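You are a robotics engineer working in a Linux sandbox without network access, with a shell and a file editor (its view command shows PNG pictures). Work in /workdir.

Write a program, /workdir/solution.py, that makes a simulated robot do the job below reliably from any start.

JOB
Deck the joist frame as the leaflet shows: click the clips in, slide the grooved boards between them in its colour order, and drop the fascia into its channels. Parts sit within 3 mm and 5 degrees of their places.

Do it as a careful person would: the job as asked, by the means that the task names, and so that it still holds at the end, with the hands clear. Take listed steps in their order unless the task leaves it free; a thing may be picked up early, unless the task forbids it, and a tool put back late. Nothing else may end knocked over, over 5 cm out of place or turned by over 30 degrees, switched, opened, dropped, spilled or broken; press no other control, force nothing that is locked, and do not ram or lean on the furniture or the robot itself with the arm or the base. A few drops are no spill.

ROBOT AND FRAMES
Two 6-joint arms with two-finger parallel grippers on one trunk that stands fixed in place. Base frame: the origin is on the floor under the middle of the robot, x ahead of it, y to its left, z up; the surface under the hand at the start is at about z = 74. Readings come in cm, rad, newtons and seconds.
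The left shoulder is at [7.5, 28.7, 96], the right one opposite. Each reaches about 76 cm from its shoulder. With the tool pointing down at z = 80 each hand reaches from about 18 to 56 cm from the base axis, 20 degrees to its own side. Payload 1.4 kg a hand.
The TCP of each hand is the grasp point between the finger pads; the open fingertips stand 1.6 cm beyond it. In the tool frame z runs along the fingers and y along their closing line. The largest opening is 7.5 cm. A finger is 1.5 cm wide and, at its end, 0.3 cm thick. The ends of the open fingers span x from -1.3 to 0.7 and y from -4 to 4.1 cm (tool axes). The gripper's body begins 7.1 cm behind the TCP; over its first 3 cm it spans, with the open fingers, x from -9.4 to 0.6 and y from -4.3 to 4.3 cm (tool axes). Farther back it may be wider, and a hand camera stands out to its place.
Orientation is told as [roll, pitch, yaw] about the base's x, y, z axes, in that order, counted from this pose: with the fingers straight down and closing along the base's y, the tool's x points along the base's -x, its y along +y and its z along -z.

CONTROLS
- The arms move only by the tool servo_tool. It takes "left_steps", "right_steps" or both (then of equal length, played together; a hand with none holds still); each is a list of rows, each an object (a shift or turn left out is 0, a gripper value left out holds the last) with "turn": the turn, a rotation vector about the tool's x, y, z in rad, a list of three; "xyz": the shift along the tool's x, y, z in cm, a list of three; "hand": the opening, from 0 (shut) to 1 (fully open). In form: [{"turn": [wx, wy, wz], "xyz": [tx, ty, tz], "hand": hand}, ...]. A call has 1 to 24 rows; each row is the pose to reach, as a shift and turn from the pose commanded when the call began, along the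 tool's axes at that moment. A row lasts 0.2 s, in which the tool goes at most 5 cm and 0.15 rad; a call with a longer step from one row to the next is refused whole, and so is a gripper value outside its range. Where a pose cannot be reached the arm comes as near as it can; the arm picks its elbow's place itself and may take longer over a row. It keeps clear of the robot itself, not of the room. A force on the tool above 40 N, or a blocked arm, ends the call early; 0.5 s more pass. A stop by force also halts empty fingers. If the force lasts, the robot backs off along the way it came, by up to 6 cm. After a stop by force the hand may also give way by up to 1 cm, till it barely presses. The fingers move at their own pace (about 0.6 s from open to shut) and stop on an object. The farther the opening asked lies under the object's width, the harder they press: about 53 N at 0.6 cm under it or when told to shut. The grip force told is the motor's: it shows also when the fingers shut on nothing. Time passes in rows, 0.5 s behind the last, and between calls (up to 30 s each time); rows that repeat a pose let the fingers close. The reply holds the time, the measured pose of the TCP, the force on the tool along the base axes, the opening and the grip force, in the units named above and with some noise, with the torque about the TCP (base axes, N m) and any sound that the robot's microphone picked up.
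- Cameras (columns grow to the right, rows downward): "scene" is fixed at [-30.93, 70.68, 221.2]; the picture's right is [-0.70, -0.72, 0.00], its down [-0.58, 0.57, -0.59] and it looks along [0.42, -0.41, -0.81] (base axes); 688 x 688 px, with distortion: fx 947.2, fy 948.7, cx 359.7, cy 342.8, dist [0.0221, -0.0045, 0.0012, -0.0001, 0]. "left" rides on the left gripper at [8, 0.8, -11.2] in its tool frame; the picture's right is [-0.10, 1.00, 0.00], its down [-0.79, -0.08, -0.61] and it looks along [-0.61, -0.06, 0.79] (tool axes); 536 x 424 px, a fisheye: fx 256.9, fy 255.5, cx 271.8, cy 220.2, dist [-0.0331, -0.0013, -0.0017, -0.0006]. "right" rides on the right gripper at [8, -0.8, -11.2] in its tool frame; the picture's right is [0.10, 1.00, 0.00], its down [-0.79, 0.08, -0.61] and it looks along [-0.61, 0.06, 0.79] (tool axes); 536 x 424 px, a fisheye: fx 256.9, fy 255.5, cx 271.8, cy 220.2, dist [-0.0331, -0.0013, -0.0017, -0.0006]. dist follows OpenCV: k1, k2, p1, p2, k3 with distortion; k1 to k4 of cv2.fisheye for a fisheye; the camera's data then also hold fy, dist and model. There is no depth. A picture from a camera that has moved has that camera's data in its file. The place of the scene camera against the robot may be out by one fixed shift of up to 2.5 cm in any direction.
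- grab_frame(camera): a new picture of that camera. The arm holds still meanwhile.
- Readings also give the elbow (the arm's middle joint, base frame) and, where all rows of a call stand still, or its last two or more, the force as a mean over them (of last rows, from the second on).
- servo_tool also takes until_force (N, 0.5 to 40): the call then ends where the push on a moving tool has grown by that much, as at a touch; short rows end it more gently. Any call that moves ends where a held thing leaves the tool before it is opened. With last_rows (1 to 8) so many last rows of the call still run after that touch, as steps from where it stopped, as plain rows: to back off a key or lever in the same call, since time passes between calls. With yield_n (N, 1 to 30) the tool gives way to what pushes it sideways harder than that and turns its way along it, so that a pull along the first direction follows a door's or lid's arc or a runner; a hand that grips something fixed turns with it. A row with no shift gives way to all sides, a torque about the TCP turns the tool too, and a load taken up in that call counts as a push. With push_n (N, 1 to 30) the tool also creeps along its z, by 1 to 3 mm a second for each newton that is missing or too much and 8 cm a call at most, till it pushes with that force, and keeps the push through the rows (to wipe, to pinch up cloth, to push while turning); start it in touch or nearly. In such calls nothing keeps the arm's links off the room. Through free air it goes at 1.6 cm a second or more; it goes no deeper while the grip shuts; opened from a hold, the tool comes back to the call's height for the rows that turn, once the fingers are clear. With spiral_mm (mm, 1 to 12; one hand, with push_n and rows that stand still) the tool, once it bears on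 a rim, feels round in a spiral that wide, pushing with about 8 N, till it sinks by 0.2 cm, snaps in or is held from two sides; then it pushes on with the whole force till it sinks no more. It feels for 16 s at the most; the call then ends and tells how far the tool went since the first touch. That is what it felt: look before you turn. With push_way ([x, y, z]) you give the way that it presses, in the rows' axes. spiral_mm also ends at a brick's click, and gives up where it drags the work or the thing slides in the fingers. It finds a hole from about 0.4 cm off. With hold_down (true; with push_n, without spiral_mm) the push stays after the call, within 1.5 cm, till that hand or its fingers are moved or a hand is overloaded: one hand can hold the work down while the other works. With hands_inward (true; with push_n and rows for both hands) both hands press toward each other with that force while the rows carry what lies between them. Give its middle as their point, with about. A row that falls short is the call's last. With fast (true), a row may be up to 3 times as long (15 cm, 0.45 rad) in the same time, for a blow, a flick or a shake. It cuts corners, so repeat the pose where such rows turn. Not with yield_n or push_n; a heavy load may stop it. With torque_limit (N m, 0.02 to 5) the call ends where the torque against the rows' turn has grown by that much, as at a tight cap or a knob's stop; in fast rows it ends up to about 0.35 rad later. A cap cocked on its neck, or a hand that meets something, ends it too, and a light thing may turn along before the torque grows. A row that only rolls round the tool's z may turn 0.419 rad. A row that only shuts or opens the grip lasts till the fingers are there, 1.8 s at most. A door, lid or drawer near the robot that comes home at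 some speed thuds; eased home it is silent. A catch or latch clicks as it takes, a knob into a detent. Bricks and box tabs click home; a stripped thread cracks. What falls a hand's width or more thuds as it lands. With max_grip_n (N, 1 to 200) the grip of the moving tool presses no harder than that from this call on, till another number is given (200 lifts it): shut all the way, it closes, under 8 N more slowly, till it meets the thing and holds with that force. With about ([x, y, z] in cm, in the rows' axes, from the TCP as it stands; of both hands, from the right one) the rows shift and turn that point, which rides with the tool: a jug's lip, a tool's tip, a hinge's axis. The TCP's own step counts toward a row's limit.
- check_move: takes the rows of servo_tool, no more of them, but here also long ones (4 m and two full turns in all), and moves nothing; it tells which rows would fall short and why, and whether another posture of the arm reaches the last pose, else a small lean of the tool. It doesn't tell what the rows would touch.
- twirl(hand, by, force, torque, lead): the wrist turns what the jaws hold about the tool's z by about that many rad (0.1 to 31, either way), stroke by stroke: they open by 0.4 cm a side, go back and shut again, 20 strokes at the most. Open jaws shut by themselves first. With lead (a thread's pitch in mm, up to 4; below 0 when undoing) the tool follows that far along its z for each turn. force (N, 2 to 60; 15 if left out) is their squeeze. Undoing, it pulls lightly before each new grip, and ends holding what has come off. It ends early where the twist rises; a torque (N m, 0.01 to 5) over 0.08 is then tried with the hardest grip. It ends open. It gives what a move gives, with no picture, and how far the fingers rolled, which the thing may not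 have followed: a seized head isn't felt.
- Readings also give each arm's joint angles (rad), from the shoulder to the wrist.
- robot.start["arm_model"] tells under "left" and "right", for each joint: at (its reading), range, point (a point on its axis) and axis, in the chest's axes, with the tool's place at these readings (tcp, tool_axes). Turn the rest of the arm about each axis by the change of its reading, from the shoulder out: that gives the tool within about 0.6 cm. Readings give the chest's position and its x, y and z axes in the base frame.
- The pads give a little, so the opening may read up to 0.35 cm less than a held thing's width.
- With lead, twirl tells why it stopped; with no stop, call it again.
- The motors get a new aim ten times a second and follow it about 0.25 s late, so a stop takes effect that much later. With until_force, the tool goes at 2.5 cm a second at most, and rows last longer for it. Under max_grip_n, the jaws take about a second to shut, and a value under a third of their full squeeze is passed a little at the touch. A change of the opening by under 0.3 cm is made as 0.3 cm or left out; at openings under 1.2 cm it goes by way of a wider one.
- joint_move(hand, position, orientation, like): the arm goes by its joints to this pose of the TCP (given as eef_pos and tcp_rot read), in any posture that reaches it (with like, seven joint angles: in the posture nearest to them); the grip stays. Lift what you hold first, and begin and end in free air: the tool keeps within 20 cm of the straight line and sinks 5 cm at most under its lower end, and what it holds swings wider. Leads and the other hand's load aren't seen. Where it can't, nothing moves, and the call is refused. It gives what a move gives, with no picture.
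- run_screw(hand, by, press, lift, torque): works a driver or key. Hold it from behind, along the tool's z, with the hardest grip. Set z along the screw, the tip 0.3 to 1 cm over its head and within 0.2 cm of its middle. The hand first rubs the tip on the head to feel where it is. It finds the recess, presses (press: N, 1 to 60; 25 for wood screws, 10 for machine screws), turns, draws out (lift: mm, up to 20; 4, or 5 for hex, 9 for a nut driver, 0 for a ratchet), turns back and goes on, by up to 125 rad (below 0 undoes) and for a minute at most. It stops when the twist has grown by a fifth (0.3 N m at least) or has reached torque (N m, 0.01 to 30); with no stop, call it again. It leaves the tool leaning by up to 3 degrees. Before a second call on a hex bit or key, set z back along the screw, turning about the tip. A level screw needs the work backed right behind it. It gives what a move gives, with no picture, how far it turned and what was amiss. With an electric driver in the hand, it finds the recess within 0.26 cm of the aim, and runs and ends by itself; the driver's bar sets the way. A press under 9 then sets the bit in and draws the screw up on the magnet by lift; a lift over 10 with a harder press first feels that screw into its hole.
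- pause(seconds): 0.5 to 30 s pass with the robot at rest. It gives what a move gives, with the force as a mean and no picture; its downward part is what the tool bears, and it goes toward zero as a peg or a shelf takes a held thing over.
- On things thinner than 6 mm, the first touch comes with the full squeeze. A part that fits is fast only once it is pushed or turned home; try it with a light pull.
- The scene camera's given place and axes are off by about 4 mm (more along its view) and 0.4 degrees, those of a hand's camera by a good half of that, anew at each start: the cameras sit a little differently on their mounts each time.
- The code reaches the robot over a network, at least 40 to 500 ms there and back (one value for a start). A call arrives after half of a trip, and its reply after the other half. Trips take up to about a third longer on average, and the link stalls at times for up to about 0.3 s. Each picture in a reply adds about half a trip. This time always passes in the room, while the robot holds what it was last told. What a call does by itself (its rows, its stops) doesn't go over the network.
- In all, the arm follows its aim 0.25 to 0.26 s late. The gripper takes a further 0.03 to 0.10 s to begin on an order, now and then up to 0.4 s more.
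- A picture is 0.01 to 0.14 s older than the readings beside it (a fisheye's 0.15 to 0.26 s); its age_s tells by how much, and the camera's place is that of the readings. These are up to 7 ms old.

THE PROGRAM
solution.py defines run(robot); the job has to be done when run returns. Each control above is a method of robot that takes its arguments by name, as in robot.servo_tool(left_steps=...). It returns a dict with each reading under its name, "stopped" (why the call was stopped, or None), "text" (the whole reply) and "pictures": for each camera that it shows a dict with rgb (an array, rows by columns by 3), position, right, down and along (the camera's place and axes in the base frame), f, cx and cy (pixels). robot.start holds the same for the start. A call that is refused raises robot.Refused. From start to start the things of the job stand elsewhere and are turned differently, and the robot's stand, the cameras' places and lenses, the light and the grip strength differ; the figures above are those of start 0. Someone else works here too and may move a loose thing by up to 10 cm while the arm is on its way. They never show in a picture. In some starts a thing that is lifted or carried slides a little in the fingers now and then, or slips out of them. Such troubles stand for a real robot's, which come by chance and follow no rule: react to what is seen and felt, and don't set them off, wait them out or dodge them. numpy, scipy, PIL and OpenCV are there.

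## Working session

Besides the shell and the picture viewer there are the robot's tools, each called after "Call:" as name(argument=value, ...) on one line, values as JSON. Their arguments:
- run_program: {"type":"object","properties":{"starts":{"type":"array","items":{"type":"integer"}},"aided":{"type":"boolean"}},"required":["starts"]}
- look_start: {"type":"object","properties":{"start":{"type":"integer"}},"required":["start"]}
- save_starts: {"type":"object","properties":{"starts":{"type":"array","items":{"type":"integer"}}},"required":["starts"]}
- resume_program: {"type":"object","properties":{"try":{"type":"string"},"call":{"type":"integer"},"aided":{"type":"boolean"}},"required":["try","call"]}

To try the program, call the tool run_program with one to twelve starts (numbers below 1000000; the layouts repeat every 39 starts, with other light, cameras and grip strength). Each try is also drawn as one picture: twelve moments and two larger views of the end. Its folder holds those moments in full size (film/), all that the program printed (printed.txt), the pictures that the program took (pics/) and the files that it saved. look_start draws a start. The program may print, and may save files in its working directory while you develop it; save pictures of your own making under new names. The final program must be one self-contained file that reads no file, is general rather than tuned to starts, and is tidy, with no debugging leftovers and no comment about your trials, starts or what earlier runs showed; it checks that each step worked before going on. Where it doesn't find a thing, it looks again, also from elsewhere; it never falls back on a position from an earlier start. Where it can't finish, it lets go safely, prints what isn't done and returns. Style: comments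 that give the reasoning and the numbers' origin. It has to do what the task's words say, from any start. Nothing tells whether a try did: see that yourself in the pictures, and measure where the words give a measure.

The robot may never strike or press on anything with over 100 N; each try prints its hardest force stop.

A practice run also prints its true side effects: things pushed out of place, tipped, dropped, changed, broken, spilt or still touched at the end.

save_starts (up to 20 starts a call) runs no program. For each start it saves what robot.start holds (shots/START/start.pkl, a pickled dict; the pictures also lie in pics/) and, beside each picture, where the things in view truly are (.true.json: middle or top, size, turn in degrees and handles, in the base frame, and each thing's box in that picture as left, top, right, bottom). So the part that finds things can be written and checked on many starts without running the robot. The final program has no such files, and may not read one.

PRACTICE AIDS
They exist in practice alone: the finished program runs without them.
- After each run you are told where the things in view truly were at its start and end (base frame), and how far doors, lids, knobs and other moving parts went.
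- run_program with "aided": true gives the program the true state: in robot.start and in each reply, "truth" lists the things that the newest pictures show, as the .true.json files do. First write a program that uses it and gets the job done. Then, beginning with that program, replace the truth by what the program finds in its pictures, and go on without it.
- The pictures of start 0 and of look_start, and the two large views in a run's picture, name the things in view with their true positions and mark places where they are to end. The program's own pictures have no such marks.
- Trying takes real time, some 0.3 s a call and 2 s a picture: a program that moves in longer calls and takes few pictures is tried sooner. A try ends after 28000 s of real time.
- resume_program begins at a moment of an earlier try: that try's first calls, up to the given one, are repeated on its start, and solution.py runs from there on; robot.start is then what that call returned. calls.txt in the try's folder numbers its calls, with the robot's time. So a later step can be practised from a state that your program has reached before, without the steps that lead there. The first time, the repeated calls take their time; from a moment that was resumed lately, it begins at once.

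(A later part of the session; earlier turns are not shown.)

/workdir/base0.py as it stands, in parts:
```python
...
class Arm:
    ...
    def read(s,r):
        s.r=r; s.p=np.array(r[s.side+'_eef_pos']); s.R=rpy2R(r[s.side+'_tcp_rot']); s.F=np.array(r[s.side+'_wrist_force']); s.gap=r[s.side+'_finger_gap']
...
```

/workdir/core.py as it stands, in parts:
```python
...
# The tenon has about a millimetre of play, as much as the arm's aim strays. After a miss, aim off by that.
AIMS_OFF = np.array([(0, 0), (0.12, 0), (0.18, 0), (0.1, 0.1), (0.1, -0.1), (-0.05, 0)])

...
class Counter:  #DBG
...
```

Call:
run_program(starts=[255,214,218,246,228,235,258,259,260,261,262,263], aided=true)

```text
start 255: the program ran to its end; ended at 29 s after 16 calls; force stops 0; side effects: deck clip2 is still touched; picture: runs/064_start255/film.png
truly, at the start (base frame, cm): grey grooved board middle [56.7, 18.4, 75.2], turned -86.0 degrees; beige grooved board middle [61.2, 28.4, 75.2], turned -83.0 degrees; red grooved board middle [31.5, 12.5, 75.2], turned 18.0 degrees; white fascia board middle [34.9, -20.6, 77.7], turned -62.0 degrees; black deck clip middle [52.5, -29.8, 76.6], turned -116.0 degrees; black deck clip middle [50.8, -33.2, 76.6], turned -116.0 degrees; black deck clip middle [49.1, -36.6, 76.6], turned -116.0 degrees; black deck clip middle [47.4, -40.0, 76.6], turned -116.0 degrees; black deck clip middle [57.0, -32.0, 76.6], turned -116.0 degrees; black deck clip middle [55.3, -35.4, 76.6], turned -116.0 degrees; black deck clip middle [53.6, -38.8, 76.6], turned -116.0 degrees; black deck clip middle [51.9, -42.2, 76.6], turned -116.0 degrees; folded blue t-shirt middle [39.8, -70.2, 77.1], turned -89.0 degrees; folded blue t-shirt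 middle [40.1, -69.8, 75.0], turned -91.0 degrees; clip holder middle [52.2, -36.0, 75.0], turned -116.0 degrees
truly, at the end (base frame, cm): grey grooved board middle [56.7, 18.4, 75.2], turned -86.0 degrees; beige grooved board middle [61.2, 28.4, 75.2], turned -83.0 degrees; red grooved board middle [31.5, 12.5, 75.2], turned 18.0 degrees; white fascia board middle [34.9, -20.6, 77.7], turned -62.0 degrees; black deck clip middle [52.3, -29.8, 76.6], turned -117.0 degrees; black deck clip middle [50.6, -33.1, 76.6], turned -117.0 degrees; black deck clip middle [53.6, 3.9, 84.2], turned -90.0 degrees; black deck clip middle [47.2, -39.9, 76.6], turned -117.0 degrees; black deck clip middle [56.8, -32.0, 76.6], turned -117.0 degrees; black deck clip middle [55.1, -35.4, 76.6], turned -117.0 degrees; black deck clip middle [53.4, -38.8, 76.6], turned -117.0 degrees; black deck clip middle [51.7, -42.2, 76.6], turned -117.0 degrees; deck leaflet middle [73.2, -8.8, 87.3], turned -94.0 degrees; orange border piece middle [42.2, 43.9, 75.1], turned -1.0 degrees; brown border piece middle [42.2, 50.5, 75.1], turned 1.0 degrees; brown border piece middle [42.2, 57.1, 75.1], turned 1.0 degrees
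~~^^^^^^^^^^^^^^^^^
  File "solution.py", line 2690, in work
    while steps and persist(room, *steps[0][1:]):
                    ~~~~~~~^^^^^^^^^^^^^^^^^^^^^
  File "solution.py", line 2674, in persist
    step()
    ~~~~^^
  File "solution.py", line 1457, in fit
    self.set(self.target, self.target == slot)
    ~~~~~~~~^^^^^^^^^^^^^^^^^^^^^^^^^^^^^^^^^^
  File "solution.py", line 1409, in set
    place = self.slot_pose(slot) @ shift(*(aim_off - 0.7 * swerve))
                                           ~~~~~~~~^~~~~~~~~~~~~~
TypeError: unsupported operand type(s) for -: 'tuple' and 'float'

 7 pics 28s

start 214: the program ran to its end; ended at 28 s after 16 calls; force stops 0; side effects: deck clip2 is still touched; picture: runs/064_start214/film.png
truly, at the start (base frame, cm): grey grooved board middle [56.6, 25.5, 75.2], turned -94.0 degrees; beige grooved board middle [56.0, 36.5, 75.2], turned -108.0 degrees; red grooved board middle [38.2, 28.1, 75.2], turned 22.0 degrees; white fascia board middle [43.2, -25.7, 77.7], turned -98.0 degrees; black deck clip middle [51.1, -16.4, 76.6], turned -69.0 degrees; black deck clip middle [52.5, -20.0, 76.6], turned -69.0 degrees; black deck clip middle [53.8, -23.5, 76.6], turned -69.0 degrees; black deck clip middle [55.2, -27.1, 76.6], turned -69.0 degrees; black deck clip middle [55.7, -14.6, 76.6], turned -69.0 degrees; black deck clip middle [57.1, -18.2, 76.6], turned -69.0 degrees; black deck clip middle [58.5, -21.7, 76.6], turned -69.0 degrees; black deck clip middle [59.9, -25.2, 76.6], turned -69.0 degrees; folded blue t-shirt middle [44.8, -60.2, 77.1], turned -89.0 degrees; folded blue t-shirt middle [45.1, -59.8, 75.0], turned -91.0 degrees
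truly, at the end (base frame, cm): grey grooved board middle [56.6, 25.5, 75.2], turned -94.0 degrees; beige grooved board middle [56.0, 36.5, 75.2], turned -108.0 degrees; red grooved board middle [38.2, 28.1, 75.2], turned 22.0 degrees; white fascia board middle [43.2, -25.7, 77.7], turned -98.0 degrees; black deck clip middle [51.0, -16.5, 76.6], turned -69.0 degrees; black deck clip middle [52.4, -20.0, 76.6], turned -69.0 degrees; black deck clip middle [48.0, 2.1, 84.1], turned -90.0 degrees; black deck clip middle [55.1, -27.1, 76.6], turned -69.0 degrees; black deck clip middle [55.7, -14.7, 76.6], turned -69.0 degrees; black deck clip middle [57.1, -18.2, 76.6], turned -69.0 degrees; black deck clip middle [58.4, -21.8, 76.6], turned -69.0 degrees; black deck clip middle [59.8, -25.3, 76.6], turned -69.0 degrees; clip holder middle [55.4, -20.9, 75.0], turned -69.0 degrees; deck leaflet middle [80.5, 11.1, 87.3], turned -96.0 degrees; orange border piece middle [47.2, 53.9, 75.1], turned -1.0 degrees; brown border piece middle [47.2, 60.5, 75.1], turned 1.0 degrees
~~^^^^^^^^^^^^^^^^^
  File "solution.py", line 2690, in work
    while steps and persist(room, *steps[0][1:]):
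                    ~~~~~~~^^^^^^^^^^^^^^^^^^^^^
  File "solution.py", line 2674, in persist
    step()
    ~~~~^^
  File "solution.py", line 1457, in fit
    self.set(self.target, self.target == slot)
    ~~~~~~~~^^^^^^^^^^^^^^^^^^^^^^^^^^^^^^^^^^
  File "solution.py", line 1409, in set
    place = self.slot_pose(slot) @ shift(*(aim_off - 0.7 * swerve))
                                           ~~~~~~~~^~~~~~~~~~~~~~
TypeError: unsupported operand type(s) for -: 'tuple' and 'float'

 7 pics 28s

start 218: the program ran to its end; ended at 31 s after 17 calls; force stops 0; side effects: deck clip1 is still touched; picture: runs/064_start218/film.png
truly, at the start (base frame, cm): grey grooved board middle [44.9, 27.3, 75.2], turned -87.0 degrees; beige grooved board middle [43.7, 39.5, 75.2], turned -89.0 degrees; red grooved board middle [29.2, 21.4, 75.2], turned 3.0 degrees; white fascia board middle [23.9, -27.3, 77.7], turned -110.0 degrees; black deck clip middle [33.9, -18.1, 76.6], turned -68.0 degrees; black deck clip middle [35.4, -21.7, 76.6], turned -68.0 degrees; black deck clip middle [36.8, -25.2, 76.6], turned -68.0 degrees; black deck clip middle [38.2, -28.7, 76.6], turned -68.0 degrees; black deck clip middle [38.6, -16.2, 76.6], turned -68.0 degrees; black deck clip middle [40.0, -19.8, 76.6], turned -68.0 degrees; black deck clip middle [41.4, -23.3, 76.6], turned -68.0 degrees; black deck clip middle [42.9, -26.8, 76.6], turned -68.0 degrees; clip holder middle [38.4, -22.5, 75.0], turned -68.0 degrees; folded blue t-shirt middle [34.8, -60.2, 77.1], turned -89.0 degrees; folded blue t-shirt middle [35.1, -59.8, 75.0], turned -91.0 degrees
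truly, at the end (base frame, cm): grey grooved board middle [44.9, 27.3, 75.2], turned -87.0 degrees; beige grooved board middle [43.7, 39.5, 75.2], turned -89.0 degrees; red grooved board middle [29.2, 21.4, 75.2], turned 3.0 degrees; white fascia board middle [23.9, -27.3, 77.7], turned -110.0 degrees; black deck clip middle [33.9, -18.1, 76.6], turned -68.0 degrees; black deck clip middle [48.5, 1.0, 84.1], turned -90.0 degrees; black deck clip middle [36.8, -25.2, 76.6], turned -68.0 degrees; black deck clip middle [38.2, -28.7, 76.6], turned -68.0 degrees; black deck clip middle [38.5, -16.3, 76.6], turned -68.0 degrees; black deck clip middle [40.0, -19.8, 76.6], turned -68.0 degrees; black deck clip middle [41.4, -23.3, 76.6], turned -68.0 degrees; black deck clip middle [42.8, -26.8, 76.6], turned -68.0 degrees; deck leaflet middle [72.8, 14.2, 87.3], turned -91.0 degrees; clip holder middle [38.4, -22.5, 75.0], turned -68.0 degrees; orange border piece middle [37.2, 53.9, 75.1], turned -1.0 degrees; brown border piece middle [37.2, 60.5, 75.1], turned 1.0 degrees
~~^^^^^^^^^^^^^^^^^
  File "solution.py", line 2690, in work
    while steps and persist(room, *steps[0][1:]):
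                    ~~~~~~~^^^^^^^^^^^^^^^^^^^^^
  File "solution.py", line 2674, in persist
    step()
    ~~~~^^
  File "solution.py", line 1457, in fit
    self.set(self.target, self.target == slot)
    ~~~~~~~~^^^^^^^^^^^^^^^^^^^^^^^^^^^^^^^^^^
  File "solution.py", line 1409, in set
    place = self.slot_pose(slot) @ shift(*(aim_off - 0.7 * swerve))
                                           ~~~~~~~~^~~~~~~~~~~~~~
TypeError: unsupported operand type(s) for -: 'tuple' and 'float'

 7 pics 30s

start 246: the program ran to its end; ended at 31 s after 17 calls; force stops 0; side effects: deck clip3 is still touched; picture: runs/064_start246/film.png
truly, at the start (base frame, cm): grey grooved board middle [68.7, 27.1, 75.2], turned -94.0 degrees; beige grooved board middle [59.2, 36.4, 75.2], turned -79.0 degrees; red grooved board middle [34.8, 27.7, 75.2], turned -10.0 degrees; white fascia board middle [40.2, -30.4, 77.7], turned -111.0 degrees; black deck clip middle [50.8, -21.1, 76.6], turned -92.0 degrees; black deck clip middle [50.7, -24.9, 76.6], turned -92.0 degrees; black deck clip middle [50.6, -28.7, 76.6], turned -92.0 degrees; black deck clip middle [50.4, -32.5, 76.6], turned -92.0 degrees; black deck clip middle [55.8, -21.3, 76.6], turned -92.0 degrees; black deck clip middle [55.7, -25.1, 76.6], turned -92.0 degrees; black deck clip middle [55.6, -28.9, 76.6], turned -92.0 degrees; black deck clip middle [55.4, -32.7, 76.6], turned -92.0 degrees; folded blue t-shirt middle [44.8, -60.2, 77.1], turned -89.0 degrees; folded blue t-shirt middle [45.1, -59.8, 75.0], turned -91.0 degrees; clip holder middle [53.1, -26.9, 75.0], turned -92.0 degrees
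truly, at the end (base frame, cm): grey grooved board middle [68.7, 27.1, 75.2], turned -94.0 degrees; beige grooved board middle [59.2, 36.4, 75.2], turned -79.0 degrees; red grooved board middle [34.8, 27.7, 75.2], turned -10.0 degrees; white fascia board middle [40.2, -30.4, 77.7], turned -111.0 degrees; black deck clip middle [50.8, -21.1, 76.6], turned -92.0 degrees; black deck clip middle [50.7, -24.9, 76.6], turned -92.0 degrees; black deck clip middle [50.5, -28.7, 76.6], turned -92.0 degrees; black deck clip middle [48.4, 1.6, 84.4], turned -90.0 degrees; black deck clip middle [55.8, -21.3, 76.6], turned -92.0 degrees; black deck clip middle [55.7, -25.1, 76.6], turned -92.0 degrees; black deck clip middle [55.5, -28.9, 76.6], turned -92.0 degrees; black deck clip middle [55.3, -32.7, 76.6], turned -92.0 degrees; deck leaflet middle [76.2, -2.7, 87.3], turned -99.0 degrees; clip holder middle [53.1, -26.9, 75.0], turned -92.0 degrees; orange border piece middle [47.2, 53.9, 75.1], turned -1.0 degrees; brown border piece middle [47.2, 60.5, 75.1], turned 1.0 degrees
~~^^^^^^^^^^^^^^^^^
  File "solution.py", line 2690, in work
    while steps and persist(room, *steps[0][1:]):
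                    ~~~~~~~^^^^^^^^^^^^^^^^^^^^^
  File "solution.py", line 2674, in persist
    step()
    ~~~~^^
  File "solution.py", line 1457, in fit
    self.set(self.target, self.target == slot)
    ~~~~~~~~^^^^^^^^^^^^^^^^^^^^^^^^^^^^^^^^^^
  File "solution.py", line 1409, in set
    place = self.slot_pose(slot) @ shift(*(aim_off - 0.7 * swerve))
                                           ~~~~~~~~^~~~~~~~~~~~~~
TypeError: unsupported operand type(s) for -: 'tuple' and 'float'

 7 pics 28s

start 228: the program ran to its end; ended at 32 s after 16 calls; force stops 0; side effects: deck clip0 is still touched; picture: runs/064_start228/film.png
truly, at the start (base frame, cm): grey grooved board middle [59.1, 25.7, 75.2], turned -81.0 degrees; beige grooved board middle [59.4, 37.6, 75.2], turned 103.0 degrees; red grooved board middle [37.5, 22.5, 75.2], turned 99.0 degrees; white fascia board middle [33.8, -17.6, 77.7], turned -75.0 degrees; black deck clip middle [48.8, -16.2, 76.6], turned -109.0 degrees; black deck clip middle [47.5, -19.8, 76.6], turned -109.0 degrees; black deck clip middle [46.3, -23.4, 76.6], turned -109.0 degrees; black deck clip middle [45.0, -27.0, 76.6], turned -109.0 degrees; black deck clip middle [53.5, -17.9, 76.6], turned -109.0 degrees; black deck clip middle [52.2, -21.5, 76.6], turned -109.0 degrees; black deck clip middle [51.0, -25.1, 76.6], turned -109.0 degrees; black deck clip middle [49.7, -28.6, 76.6], turned -109.0 degrees; folded blue t-shirt middle [44.7, -60.2, 77.1], turned -89.0 degrees; folded blue t-shirt middle [45.0, -59.8, 75.0], turned -91.0 degrees
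truly, at the end (base frame, cm): grey grooved board middle [59.1, 25.7, 75.2], turned -81.0 degrees; beige grooved board middle [59.4, 37.6, 75.2], turned 103.0 degrees; red grooved board middle [37.5, 22.5, 75.2], turned 99.0 degrees; white fascia board middle [33.8, -17.6, 77.7], turned -75.0 degrees; black deck clip middle [48.7, 0.7, 84.5], turned -90.0 degrees; black deck clip middle [47.3, -19.9, 76.6], turned -108.0 degrees; black deck clip middle [46.1, -23.5, 76.6], turned -108.0 degrees; black deck clip middle [44.9, -27.1, 76.6], turned -108.0 degrees; black deck clip middle [53.3, -17.9, 76.6], turned -109.0 degrees; black deck clip middle [52.1, -21.5, 76.6], turned -109.0 degrees; black deck clip middle [50.9, -25.1, 76.6], turned -108.0 degrees; black deck clip middle [49.7, -28.7, 76.6], turned -109.0 degrees; clip holder middle [49.1, -22.5, 75.0], turned -109.0 degrees; deck leaflet middle [80.6, 3.4, 87.3], turned -93.0 degrees; orange border piece middle [47.2, 53.9, 75.1], turned -1.0 degrees; brown border piece middle [47.2, 60.5, 75.1], turned 1.0 degrees
~~^^^^^^^^^^^^^^^^^
  File "solution.py", line 2690, in work
    while steps and persist(room, *steps[0][1:]):
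                    ~~~~~~~^^^^^^^^^^^^^^^^^^^^^
  File "solution.py", line 2674, in persist
    step()
    ~~~~^^
  File "solution.py", line 1457, in fit
    self.set(self.target, self.target == slot)
    ~~~~~~~~^^^^^^^^^^^^^^^^^^^^^^^^^^^^^^^^^^
  File "solution.py", line 1409, in set
    place = self.slot_pose(slot) @ shift(*(aim_off - 0.7 * swerve))
                                           ~~~~~~~~^~~~~~~~~~~~~~
TypeError: unsupported operand type(s) for -: 'tuple' and 'float'

 7 pics 33s

start 235: the program ran to its end; ended at 26 s after 16 calls; force stops 0; side effects: deck clip0 is still touched; picture: runs/064_start235/film.png
truly, at the start (base frame, cm): grey grooved board middle [54.5, 26.0, 75.2], turned -96.0 degrees; beige grooved board middle [67.2, 35.1, 75.2], turned -98.0 degrees; red grooved board middle [34.0, 25.9, 75.2], turned -14.0 degrees; white fascia board middle [33.8, -10.9, 77.7], turned -68.0 degrees; black deck clip middle [50.3, -13.5, 76.6], turned -98.0 degrees; black deck clip middle [49.8, -17.2, 76.6], turned -98.0 degrees; black deck clip middle [49.2, -21.0, 76.6], turned -98.0 degrees; black deck clip middle [48.7, -24.8, 76.6], turned -98.0 degrees; black deck clip middle [55.3, -14.2, 76.6], turned -98.0 degrees; black deck clip middle [54.7, -17.9, 76.6], turned -98.0 degrees; black deck clip middle [54.2, -21.7, 76.6], turned -98.0 degrees; black deck clip middle [53.7, -25.5, 76.6], turned -98.0 degrees; folded blue t-shirt middle [44.8, -60.2, 77.1], turned -89.0 degrees; folded blue t-shirt middle [45.1, -59.8, 75.0], turned -91.0 degrees; clip holder middle [52.0, -19.5, 75.0], turned -98.0 degrees
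truly, at the end (base frame, cm): grey grooved board middle [54.5, 26.0, 75.2], turned -96.0 degrees; beige grooved board middle [67.2, 35.1, 75.2], turned -98.0 degrees; red grooved board middle [34.0, 25.9, 75.2], turned -14.0 degrees; white fascia board middle [33.8, -10.9, 77.7], turned -68.0 degrees; black deck clip middle [48.7, 0.9, 84.2], turned -90.0 degrees; black deck clip middle [49.7, -17.3, 76.6], turned -97.0 degrees; black deck clip middle [49.2, -21.1, 76.6], turned -97.0 degrees; black deck clip middle [48.7, -24.9, 76.6], turned -97.0 degrees; black deck clip middle [55.1, -14.2, 76.6], turned -97.0 degrees; black deck clip middle [54.6, -18.0, 76.6], turned -98.0 degrees; black deck clip middle [54.1, -21.7, 76.6], turned -97.0 degrees; black deck clip middle [53.7, -25.5, 76.6], turned -97.0 degrees; clip holder middle [51.9, -19.5, 75.0], turned -97.0 degrees; deck leaflet middle [80.1, 5.6, 87.3], turned -95.0 degrees; orange border piece middle [47.2, 53.9, 75.1], turned -1.0 degrees; brown border piece middle [47.2, 60.5, 75.1], turned 1.0 degrees
~~^^^^^^^^^^^^^^^^^
  File "solution.py", line 2690, in work
    while steps and persist(room, *steps[0][1:]):
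                    ~~~~~~~^^^^^^^^^^^^^^^^^^^^^
  File "solution.py", line 2674, in persist
    step()
    ~~~~^^
  File "solution.py", line 1457, in fit
    self.set(self.target, self.target == slot)
    ~~~~~~~~^^^^^^^^^^^^^^^^^^^^^^^^^^^^^^^^^^
  File "solution.py", line 1409, in set
    place = self.slot_pose(slot) @ shift(*(aim_off - 0.7 * swerve))
                                           ~~~~~~~~^~~~~~~~~~~~~~
TypeError: unsupported operand type(s) for -: 'tuple' and 'float'

 7 pics 29s

start 258: the program ran to its end; ended at 29 s after 16 calls; force stops 0; side effects: deck clip2 is still touched; picture: runs/064_start258/film.png
truly, at the start (base frame, cm): grey grooved board middle [50.3, 20.7, 75.2], turned -87.0 degrees; beige grooved board middle [55.5, 32.1, 75.2], turned -114.0 degrees; red grooved board middle [30.2, 28.8, 75.2], turned 3.0 degrees; white fascia board middle [26.3, -20.9, 77.7], turned -107.0 degrees; black deck clip middle [36.3, -20.9, 76.6], turned -93.0 degrees; black deck clip middle [36.1, -24.7, 76.6], turned -93.0 degrees; black deck clip middle [35.9, -28.5, 76.6], turned -93.0 degrees; black deck clip middle [35.6, -32.3, 76.6], turned -93.0 degrees; black deck clip middle [41.3, -21.2, 76.6], turned -93.0 degrees; black deck clip middle [41.1, -25.0, 76.6], turned -93.0 degrees; black deck clip middle [40.9, -28.8, 76.6], turned -93.0 degrees; black deck clip middle [40.6, -32.5, 76.6], turned -93.0 degrees; clip holder middle [38.5, -26.7, 75.0], turned -93.0 degrees
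truly, at the end (base frame, cm): grey grooved board middle [50.3, 20.7, 75.2], turned -87.0 degrees; beige grooved board middle [55.5, 32.1, 75.2], turned -114.0 degrees; red grooved board middle [30.2, 28.8, 75.2], turned 3.0 degrees; white fascia board middle [26.3, -20.9, 77.7], turned -107.0 degrees; black deck clip middle [36.3, -20.9, 76.6], turned -94.0 degrees; black deck clip middle [36.0, -24.7, 76.6], turned -94.0 degrees; black deck clip middle [48.7, 8.7, 84.0], turned -89.0 degrees; black deck clip middle [35.5, -32.2, 76.6], turned -94.0 degrees; black deck clip middle [41.2, -21.2, 76.6], turned -94.0 degrees; black deck clip middle [41.0, -25.0, 76.6], turned -94.0 degrees; black deck clip middle [40.8, -28.8, 76.6], turned -94.0 degrees; black deck clip middle [40.5, -32.6, 76.6], turned -94.0 degrees; orange border piece middle [37.2, 48.9, 75.1], turned -1.0 degrees; deck leaflet middle [70.9, -9.2, 87.3], turned -83.0 degrees; brown border piece middle [37.2, 55.5, 75.1], turned 1.0 degrees; brown border piece middle [37.2, 62.1, 75.1], turned 1.0 degrees
~~^^^^^^^^^^^^^^^^^
  File "solution.py", line 2690, in work
    while steps and persist(room, *steps[0][1:]):
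                    ~~~~~~~^^^^^^^^^^^^^^^^^^^^^
  File "solution.py", line 2674, in persist
    step()
    ~~~~^^
  File "solution.py", line 1457, in fit
    self.set(self.target, self.target == slot)
    ~~~~~~~~^^^^^^^^^^^^^^^^^^^^^^^^^^^^^^^^^^
  File "solution.py", line 1409, in set
    place = self.slot_pose(slot) @ shift(*(aim_off - 0.7 * swerve))
                                           ~~~~~~~~^~~~~~~~~~~~~~
TypeError: unsupported operand type(s) for -: 'tuple' and 'float'

 7 pics 30s

start 259: the program ran to its end; ended at 28 s after 16 calls; force stops 0; side effects: deck clip0 is still touched; picture: runs/064_start259/film.png
truly, at the start (base frame, cm): grey grooved board middle [61.4, 23.9, 75.2], turned -89.0 degrees; beige grooved board middle [55.1, 34.7, 75.2], turned -87.0 degrees; red grooved board middle [41.1, 27.0, 75.2], turned 7.0 degrees; white fascia board middle [35.8, -16.3, 77.7], turned -85.0 degrees; black deck clip middle [48.5, -24.9, 76.6], turned -79.0 degrees; black deck clip middle [49.2, -28.7, 76.6], turned -79.0 degrees; black deck clip middle [49.9, -32.4, 76.6], turned -79.0 degrees; black deck clip middle [50.6, -36.1, 76.6], turned -79.0 degrees; black deck clip middle [53.4, -24.0, 76.6], turned -79.0 degrees; black deck clip middle [54.1, -27.8, 76.6], turned -79.0 degrees; black deck clip middle [54.8, -31.5, 76.6], turned -79.0 degrees; black deck clip middle [55.5, -35.2, 76.6], turned -79.0 degrees; clip holder middle [52.0, -30.1, 75.0], turned -79.0 degrees
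truly, at the end (base frame, cm): grey grooved board middle [61.4, 23.9, 75.2], turned -89.0 degrees; beige grooved board middle [55.1, 34.7, 75.2], turned -87.0 degrees; red grooved board middle [41.1, 27.0, 75.2], turned 7.0 degrees; white fascia board middle [35.8, -16.3, 77.7], turned -85.0 degrees; black deck clip middle [48.5, 2.1, 83.9], turned -90.0 degrees; black deck clip middle [49.1, -28.7, 76.6], turned -79.0 degrees; black deck clip middle [49.8, -32.4, 76.6], turned -79.0 degrees; black deck clip middle [50.6, -36.1, 76.6], turned -79.0 degrees; black deck clip middle [53.3, -24.0, 76.6], turned -79.0 degrees; black deck clip middle [54.0, -27.7, 76.6], turned -79.0 degrees; black deck clip middle [54.7, -31.5, 76.6], turned -79.0 degrees; black deck clip middle [55.5, -35.2, 76.6], turned -79.0 degrees; deck leaflet middle [80.6, -3.3, 87.3], turned -90.0 degrees; orange border piece middle [47.2, 48.9, 75.1], turned -1.0 degrees; clip holder middle [51.9, -30.1, 75.0], turned -79.0 degrees; brown border piece middle [47.2, 55.5, 75.1], turned 1.0 degrees
~~^^^^^^^^^^^^^^^^^
  File "solution.py", line 2690, in work
    while steps and persist(room, *steps[0][1:]):
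                    ~~~~~~~^^^^^^^^^^^^^^^^^^^^^
  File "solution.py", line 2674, in persist
    step()
    ~~~~^^
  File "solution.py", line 1457, in fit
    self.set(self.target, self.target == slot)
    ~~~~~~~~^^^^^^^^^^^^^^^^^^^^^^^^^^^^^^^^^^
  File "solution.py", line 1409, in set
    place = self.slot_pose(slot) @ shift(*(aim_off - 0.7 * swerve))
                                           ~~~~~~~~^~~~~~~~~~~~~~
TypeError: unsupported operand type(s) for -: 'tuple' and 'float'

 7 pics 28s

start 260: the program ran to its end; ended at 28 s after 16 calls; force stops 0; side effects: deck clip0 is still touched; picture: runs/064_start260/film.png
truly, at the start (base frame, cm): grey grooved board middle [55.2, 37.1, 75.2], turned -82.0 degrees; beige grooved board middle [58.4, 49.9, 75.2], turned -94.0 degrees; red grooved board middle [33.6, 31.2, 75.2], turned -10.0 degrees; white fascia board middle [27.7, -5.3, 77.7], turned -71.0 degrees; black deck clip middle [40.4, -5.4, 76.6], turned -98.0 degrees; black deck clip middle [39.8, -9.2, 76.6], turned -98.0 degrees; black deck clip middle [39.2, -13.0, 76.6], turned -98.0 degrees; black deck clip middle [38.7, -16.7, 76.6], turned -98.0 degrees; black deck clip middle [45.3, -6.2, 76.6], turned -98.0 degrees; black deck clip middle [44.7, -9.9, 76.6], turned -98.0 degrees; black deck clip middle [44.2, -13.7, 76.6], turned -98.0 degrees; black deck clip middle [43.6, -17.4, 76.6], turned -98.0 degrees; clip holder middle [42.0, -11.4, 75.0], turned -98.0 degrees; deck leaflet middle [72.8, 7.3, 87.3], turned -103.0 degrees
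truly, at the end (base frame, cm): grey grooved board middle [55.2, 37.1, 75.2], turned -82.0 degrees; beige grooved board middle [58.4, 49.9, 75.2], turned -94.0 degrees; red grooved board middle [33.6, 31.2, 75.2], turned -10.0 degrees; white fascia board middle [27.7, -5.3, 77.7], turned -71.0 degrees; black deck clip middle [53.5, 24.3, 84.8], turned -90.0 degrees; black deck clip middle [39.8, -9.2, 76.6], turned -98.0 degrees; black deck clip middle [39.2, -12.9, 76.6], turned -98.0 degrees; black deck clip middle [38.7, -16.7, 76.6], turned -98.0 degrees; black deck clip middle [45.3, -6.1, 76.6], turned -98.0 degrees; black deck clip middle [44.8, -9.9, 76.6], turned -98.0 degrees; black deck clip middle [44.2, -13.7, 76.6], turned -98.0 degrees; black deck clip middle [43.6, -17.4, 76.6], turned -98.0 degrees; deck leaflet middle [72.8, 7.3, 87.3], turned -103.0 degrees; folded blue t-shirt middle [39.8, -50.2, 77.1], turned -89.0 degrees; folded blue t-shirt middle [40.1, -49.8, 75.0], turned -91.0 degrees; clip holder middle [42.0, -11.4, 75.0], turned -98.0 degrees
~~^^^^^^^^^^^^^^^^^
  File "solution.py", line 2690, in work
    while steps and persist(room, *steps[0][1:]):
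                    ~~~~~~~^^^^^^^^^^^^^^^^^^^^^
  File "solution.py", line 2674, in persist
    step()
    ~~~~^^
  File "solution.py", line 1457, in fit
    self.set(self.target, self.target == slot)
    ~~~~~~~~^^^^^^^^^^^^^^^^^^^^^^^^^^^^^^^^^^
  File "solution.py", line 1409, in set
    place = self.slot_pose(slot) @ shift(*(aim_off - 0.7 * swerve))
                                           ~~~~~~~~^~~~~~~~~~~~~~
TypeError: unsupported operand type(s) for -: 'tuple' and 'float'

 7 pics 33s

start 261: the program ran to its end; ended at 26 s after 16 calls; force stops 0; side effects: deck clip0 is still touched; picture: runs/064_start261/film.png
truly, at the start (base frame, cm): grey grooved board middle [58.7, 26.5, 75.2], turned -94.0 degrees; beige grooved board middle [60.8, 36.7, 75.2], turned 91.0 degrees; red grooved board middle [38.5, 34.7, 75.2], turned -37.0 degrees; white fascia board middle [36.8, -16.2, 77.7], turned -95.0 degrees; black deck clip middle [51.6, -15.6, 76.6], turned -110.0 degrees; black deck clip middle [50.3, -19.2, 76.6], turned -110.0 degrees; black deck clip middle [49.1, -22.8, 76.6], turned -110.0 degrees; black deck clip middle [47.8, -26.3, 76.6], turned -110.0 degrees; black deck clip middle [56.3, -17.3, 76.6], turned -110.0 degrees; black deck clip middle [55.0, -20.9, 76.6], turned -110.0 degrees; black deck clip middle [53.8, -24.5, 76.6], turned -110.0 degrees; black deck clip middle [52.5, -28.0, 76.6], turned -110.0 degrees; clip holder middle [52.1, -21.8, 75.0], turned -110.0 degrees; folded blue t-shirt middle [44.7, -60.2, 77.1], turned -89.0 degrees
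truly, at the end (base frame, cm): grey grooved board middle [58.7, 26.5, 75.2], turned -94.0 degrees; beige grooved board middle [60.8, 36.7, 75.2], turned 91.0 degrees; red grooved board middle [38.5, 34.7, 75.2], turned -37.0 degrees; white fascia board middle [36.8, -16.2, 77.7], turned -95.0 degrees; black deck clip middle [49.2, 0.4, 84.4], turned -91.0 degrees; black deck clip middle [50.2, -19.3, 76.6], turned -109.0 degrees; black deck clip middle [49.0, -22.8, 76.6], turned -109.0 degrees; black deck clip middle [47.7, -26.4, 76.6], turned -109.0 degrees; black deck clip middle [56.2, -17.3, 76.6], turned -109.0 degrees; black deck clip middle [54.9, -20.9, 76.6], turned -109.0 degrees; black deck clip middle [53.7, -24.5, 76.6], turned -109.0 degrees; black deck clip middle [52.4, -28.1, 76.6], turned -109.0 degrees; clip holder middle [52.0, -21.9, 75.0], turned -109.0 degrees; deck leaflet middle [79.5, -2.6, 87.3], turned -85.0 degrees; orange border piece middle [47.2, 53.9, 75.1], turned -1.0 degrees; brown border piece middle [47.2, 60.5, 75.1], turned 1.0 degrees
~~^^^^^^^^^^^^^^^^^
  File "solution.py", line 2690, in work
    while steps and persist(room, *steps[0][1:]):
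                    ~~~~~~~^^^^^^^^^^^^^^^^^^^^^
  File "solution.py", line 2674, in persist
    step()
    ~~~~^^
  File "solution.py", line 1457, in fit
    self.set(self.target, self.target == slot)
    ~~~~~~~~^^^^^^^^^^^^^^^^^^^^^^^^^^^^^^^^^^
  File "solution.py", line 1409, in set
    place = self.slot_pose(slot) @ shift(*(aim_off - 0.7 * swerve))
                                           ~~~~~~~~^~~~~~~~~~~~~~
TypeError: unsupported operand type(s) for -: 'tuple' and 'float'

 7 pics 31s

start 262: the program ran to its end; ended at 35 s after 17 calls; force stops 0; side effects: deck clip0 is still touched; picture: runs/064_start262/film.png
truly, at the start (base frame, cm): grey grooved board middle [49.0, 15.6, 75.2], turned -85.0 degrees; beige grooved board middle [56.5, 29.8, 75.2], turned -87.0 degrees; red grooved board middle [29.0, 17.9, 75.2], turned 16.0 degrees; white fascia board middle [28.8, -30.0, 77.7], turned -83.0 degrees; black deck clip middle [50.3, -27.5, 76.6], turned -111.0 degrees; black deck clip middle [48.9, -31.0, 76.6], turned -111.0 degrees; black deck clip middle [47.5, -34.6, 76.6], turned -111.0 degrees; black deck clip middle [46.1, -38.1, 76.6], turned -111.0 degrees; black deck clip middle [54.9, -29.3, 76.6], turned -111.0 degrees; black deck clip middle [53.6, -32.8, 76.6], turned -111.0 degrees; black deck clip middle [52.2, -36.4, 76.6], turned -111.0 degrees; black deck clip middle [50.8, -39.9, 76.6], turned -111.0 degrees; folded blue t-shirt middle [39.7, -70.2, 77.1], turned -89.0 degrees; folded blue t-shirt middle [40.0, -69.8, 75.0], turned -91.0 degrees; clip holder middle [50.5, -33.7, 75.0], turned -111.0 degrees
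truly, at the end (base frame, cm): grey grooved board middle [49.0, 15.6, 75.2], turned -85.0 degrees; beige grooved board middle [56.5, 29.8, 75.2], turned -87.0 degrees; red grooved board middle [29.0, 17.9, 75.2], turned 16.0 degrees; white fascia board middle [28.8, -30.0, 77.7], turned -83.0 degrees; black deck clip middle [53.7, 3.5, 84.0], turned -90.0 degrees; black deck clip middle [48.8, -31.0, 76.6], turned -111.0 degrees; black deck clip middle [47.4, -34.6, 76.6], turned -111.0 degrees; black deck clip middle [46.1, -38.2, 76.6], turned -111.0 degrees; black deck clip middle [54.8, -29.2, 76.6], turned -111.0 degrees; black deck clip middle [53.4, -32.8, 76.6], turned -111.0 degrees; black deck clip middle [52.1, -36.4, 76.6], turned -111.0 degrees; black deck clip middle [50.8, -39.9, 76.6], turned -111.0 degrees; deck leaflet middle [74.7, -1.6, 87.3], turned -89.0 degrees; orange border piece middle [42.2, 43.9, 75.1], turned -1.0 degrees; brown border piece middle [42.2, 50.5, 75.1], turned 1.0 degrees; brown border piece middle [42.2, 57.1, 75.1], turned 1.0 degrees
~~^^^^^^^^^^^^^^^^^
  File "solution.py", line 2690, in work
    while steps and persist(room, *steps[0][1:]):
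                    ~~~~~~~^^^^^^^^^^^^^^^^^^^^^
  File "solution.py", line 2674, in persist
    step()
    ~~~~^^
  File "solution.py", line 1457, in fit
    self.set(self.target, self.target == slot)
    ~~~~~~~~^^^^^^^^^^^^^^^^^^^^^^^^^^^^^^^^^^
  File "solution.py", line 1409, in set
    place = self.slot_pose(slot) @ shift(*(aim_off - 0.7 * swerve))
                                           ~~~~~~~~^~~~~~~~~~~~~~
TypeError: unsupported operand type(s) for -: 'tuple' and 'float'

 7 pics 37s

start 263: the program ran to its end; ended at 28 s after 16 calls; force stops 0; side effects: deck clip0 is still touched; picture: runs/064_start263/film.png
truly, at the start (base frame, cm): grey grooved board middle [47.7, 32.5, 75.2], turned -89.0 degrees; beige grooved board middle [48.0, 42.7, 75.2], turned -101.0 degrees; red grooved board middle [23.8, 26.0, 75.2], turned -15.0 degrees; white fascia board middle [24.8, -14.0, 77.7], turned -103.0 degrees; black deck clip middle [37.7, -12.4, 76.6], turned -67.0 degrees; black deck clip middle [39.1, -15.9, 76.6], turned -67.0 degrees; black deck clip middle [40.6, -19.4, 76.6], turned -67.0 degrees; black deck clip middle [42.1, -22.9, 76.6], turned -67.0 degrees; black deck clip middle [42.3, -10.5, 76.6], turned -67.0 degrees; black deck clip middle [43.7, -14.0, 76.6], turned -67.0 degrees; black deck clip middle [45.2, -17.5, 76.6], turned -67.0 degrees; black deck clip middle [46.7, -21.0, 76.6], turned -67.0 degrees; clip holder middle [42.2, -16.7, 75.0], turned -67.0 degrees; deck leaflet middle [67.1, 6.2, 87.3], turned -94.0 degrees
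truly, at the end (base frame, cm): grey grooved board middle [47.7, 32.5, 75.2], turned -89.0 degrees; beige grooved board middle [48.0, 42.7, 75.2], turned -101.0 degrees; red grooved board middle [23.8, 26.0, 75.2], turned -15.0 degrees; white fascia board middle [24.8, -14.0, 77.7], turned -103.0 degrees; black deck clip middle [48.7, -0.3, 84.2], turned -89.0 degrees; black deck clip middle [39.1, -15.9, 76.6], turned -67.0 degrees; black deck clip middle [40.6, -19.4, 76.6], turned -67.0 degrees; black deck clip middle [42.0, -22.9, 76.6], turned -67.0 degrees; black deck clip middle [42.2, -10.5, 76.6], turned -67.0 degrees; black deck clip middle [43.7, -14.0, 76.6], turned -67.0 degrees; black deck clip middle [45.2, -17.5, 76.6], turned -67.0 degrees; black deck clip middle [46.6, -21.0, 76.6], turned -67.0 degrees; deck leaflet middle [67.1, 6.2, 87.3], turned -94.0 degrees; clip holder middle [42.1, -16.7, 75.0], turned -67.0 degrees; orange border piece middle [37.2, 58.9, 75.1], turned -1.0 degrees; brown border piece middle [37.2, 65.5, 75.1], turned 1.0 degrees
~~^^^^^^^^^^^^^^^^^
  File "solution.py", line 2690, in work
    while steps and persist(room, *steps[0][1:]):
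                    ~~~~~~~^^^^^^^^^^^^^^^^^^^^^
  File "solution.py", line 2674, in persist
    step()
    ~~~~^^
  File "solution.py", line 1457, in fit
    self.set(self.target, self.target == slot)
    ~~~~~~~~^^^^^^^^^^^^^^^^^^^^^^^^^^^^^^^^^^
  File "solution.py", line 1409, in set
    place = self.slot_pose(slot) @ shift(*(aim_off - 0.7 * swerve))
                                           ~~~~~~~~^~~~~~~~~~~~~~
TypeError: unsupported operand type(s) for -: 'tuple' and 'float'

 7 pics 28s
```

```bash
cd /workdir && sed -i 's/AIMS_OFF/FEEDING_AIMS/' src/75_boards.py && cat > lint.py <<'P'
import ast,sys,collections,builtins
t=ast.parse(open(sys.argv[1]).read()); c=collections.Counter()
for n in t.body:
    if isinstance(n,(ast.FunctionDef,ast.ClassDef)): c[n.name]+=1
    elif isinstance(n,ast.Assign):
        for x in n.targets:
            for m in ast.walk(x):
                if isinstance(m,ast.Name): c[m.id]+=1
    elif isinstance(n,(ast.Import,ast.ImportFrom)):
        for a in n.names: c[(a.asname or a.name).split('.')[0]]+=1
    if isinstance(n,ast.ClassDef):
        d=[k for k,v in collections.Counter(m.name for m in n.body if isinstance(m,ast.FunctionDef)).items() if v>1]
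        if d: print('DUPLICATE method',n.name,d)
d=[k for k,v in c.items() if v>1]
if d: print('DUPLICATE',d)
if len(sys.argv)>2:
    loads={m.id for m in ast.walk(t) if isinstance(m,ast.Name) and isinstance(m.ctx,ast.Load)}
    attrs={m.attr for m in ast.walk(t) if isinstance(m,ast.Attribute) and isinstance(m.ctx,ast.Load)}
    print('unused globals',[k for k in c if k not in loads and k!='run'])
    print('unused methods',[(n.name,m.name) for n in t.body if isinstance(n,ast.ClassDef) for m in n.body if isinstance(m,ast.FunctionDef) and m.name not in attrs and not m.name.startswith('__')])
    print('unread attrs',{m.attr for m in ast.walk(t) if isinstance(m,ast.Attribute) and isinstance(m.ctx,ast.Store)}-attrs)
    import symtable
    def walk(s):
        for ch in s.get_children():
            for y in ch.get_symbols():
                if y.is_global() and y.get_name() not in c and not hasattr(builtins,y.get_name()): print('UNDEFINED',ch.get_name(),y.get_name())
            walk(ch)
    walk(symtable.symtable(open(sys.argv[1]).read(),'s','exec'))
    for f in ast.walk(t):
        if isinstance(f,ast.FunctionDef):
            ld={m.id for m in ast.walk(f) if isinstance(m,ast.Name) and isinstance(m.ctx,ast.Load)}
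            st={m.id for m in ast.walk(f) if isinstance(m,ast.Name) and isinstance(m.ctx,ast.Store)}|{a.arg for a in f.args.args}
            u=st-ld-{'_','self'}
            if u: print('unused local',f.name,u)
P
echo 'python lint.py core.py' >> build.sh; echo 'python lint.py solution.py full' >> final.sh; ./final.sh; ./build.sh x8.py
```

```text
2632 lines
unused globals []
unused methods []
unread attrs {'force'}
unused local dark_spots {'merit'}
unused local overlook {'cost'}
unused local recover {'cost'}
unused local measure {'room'}
```

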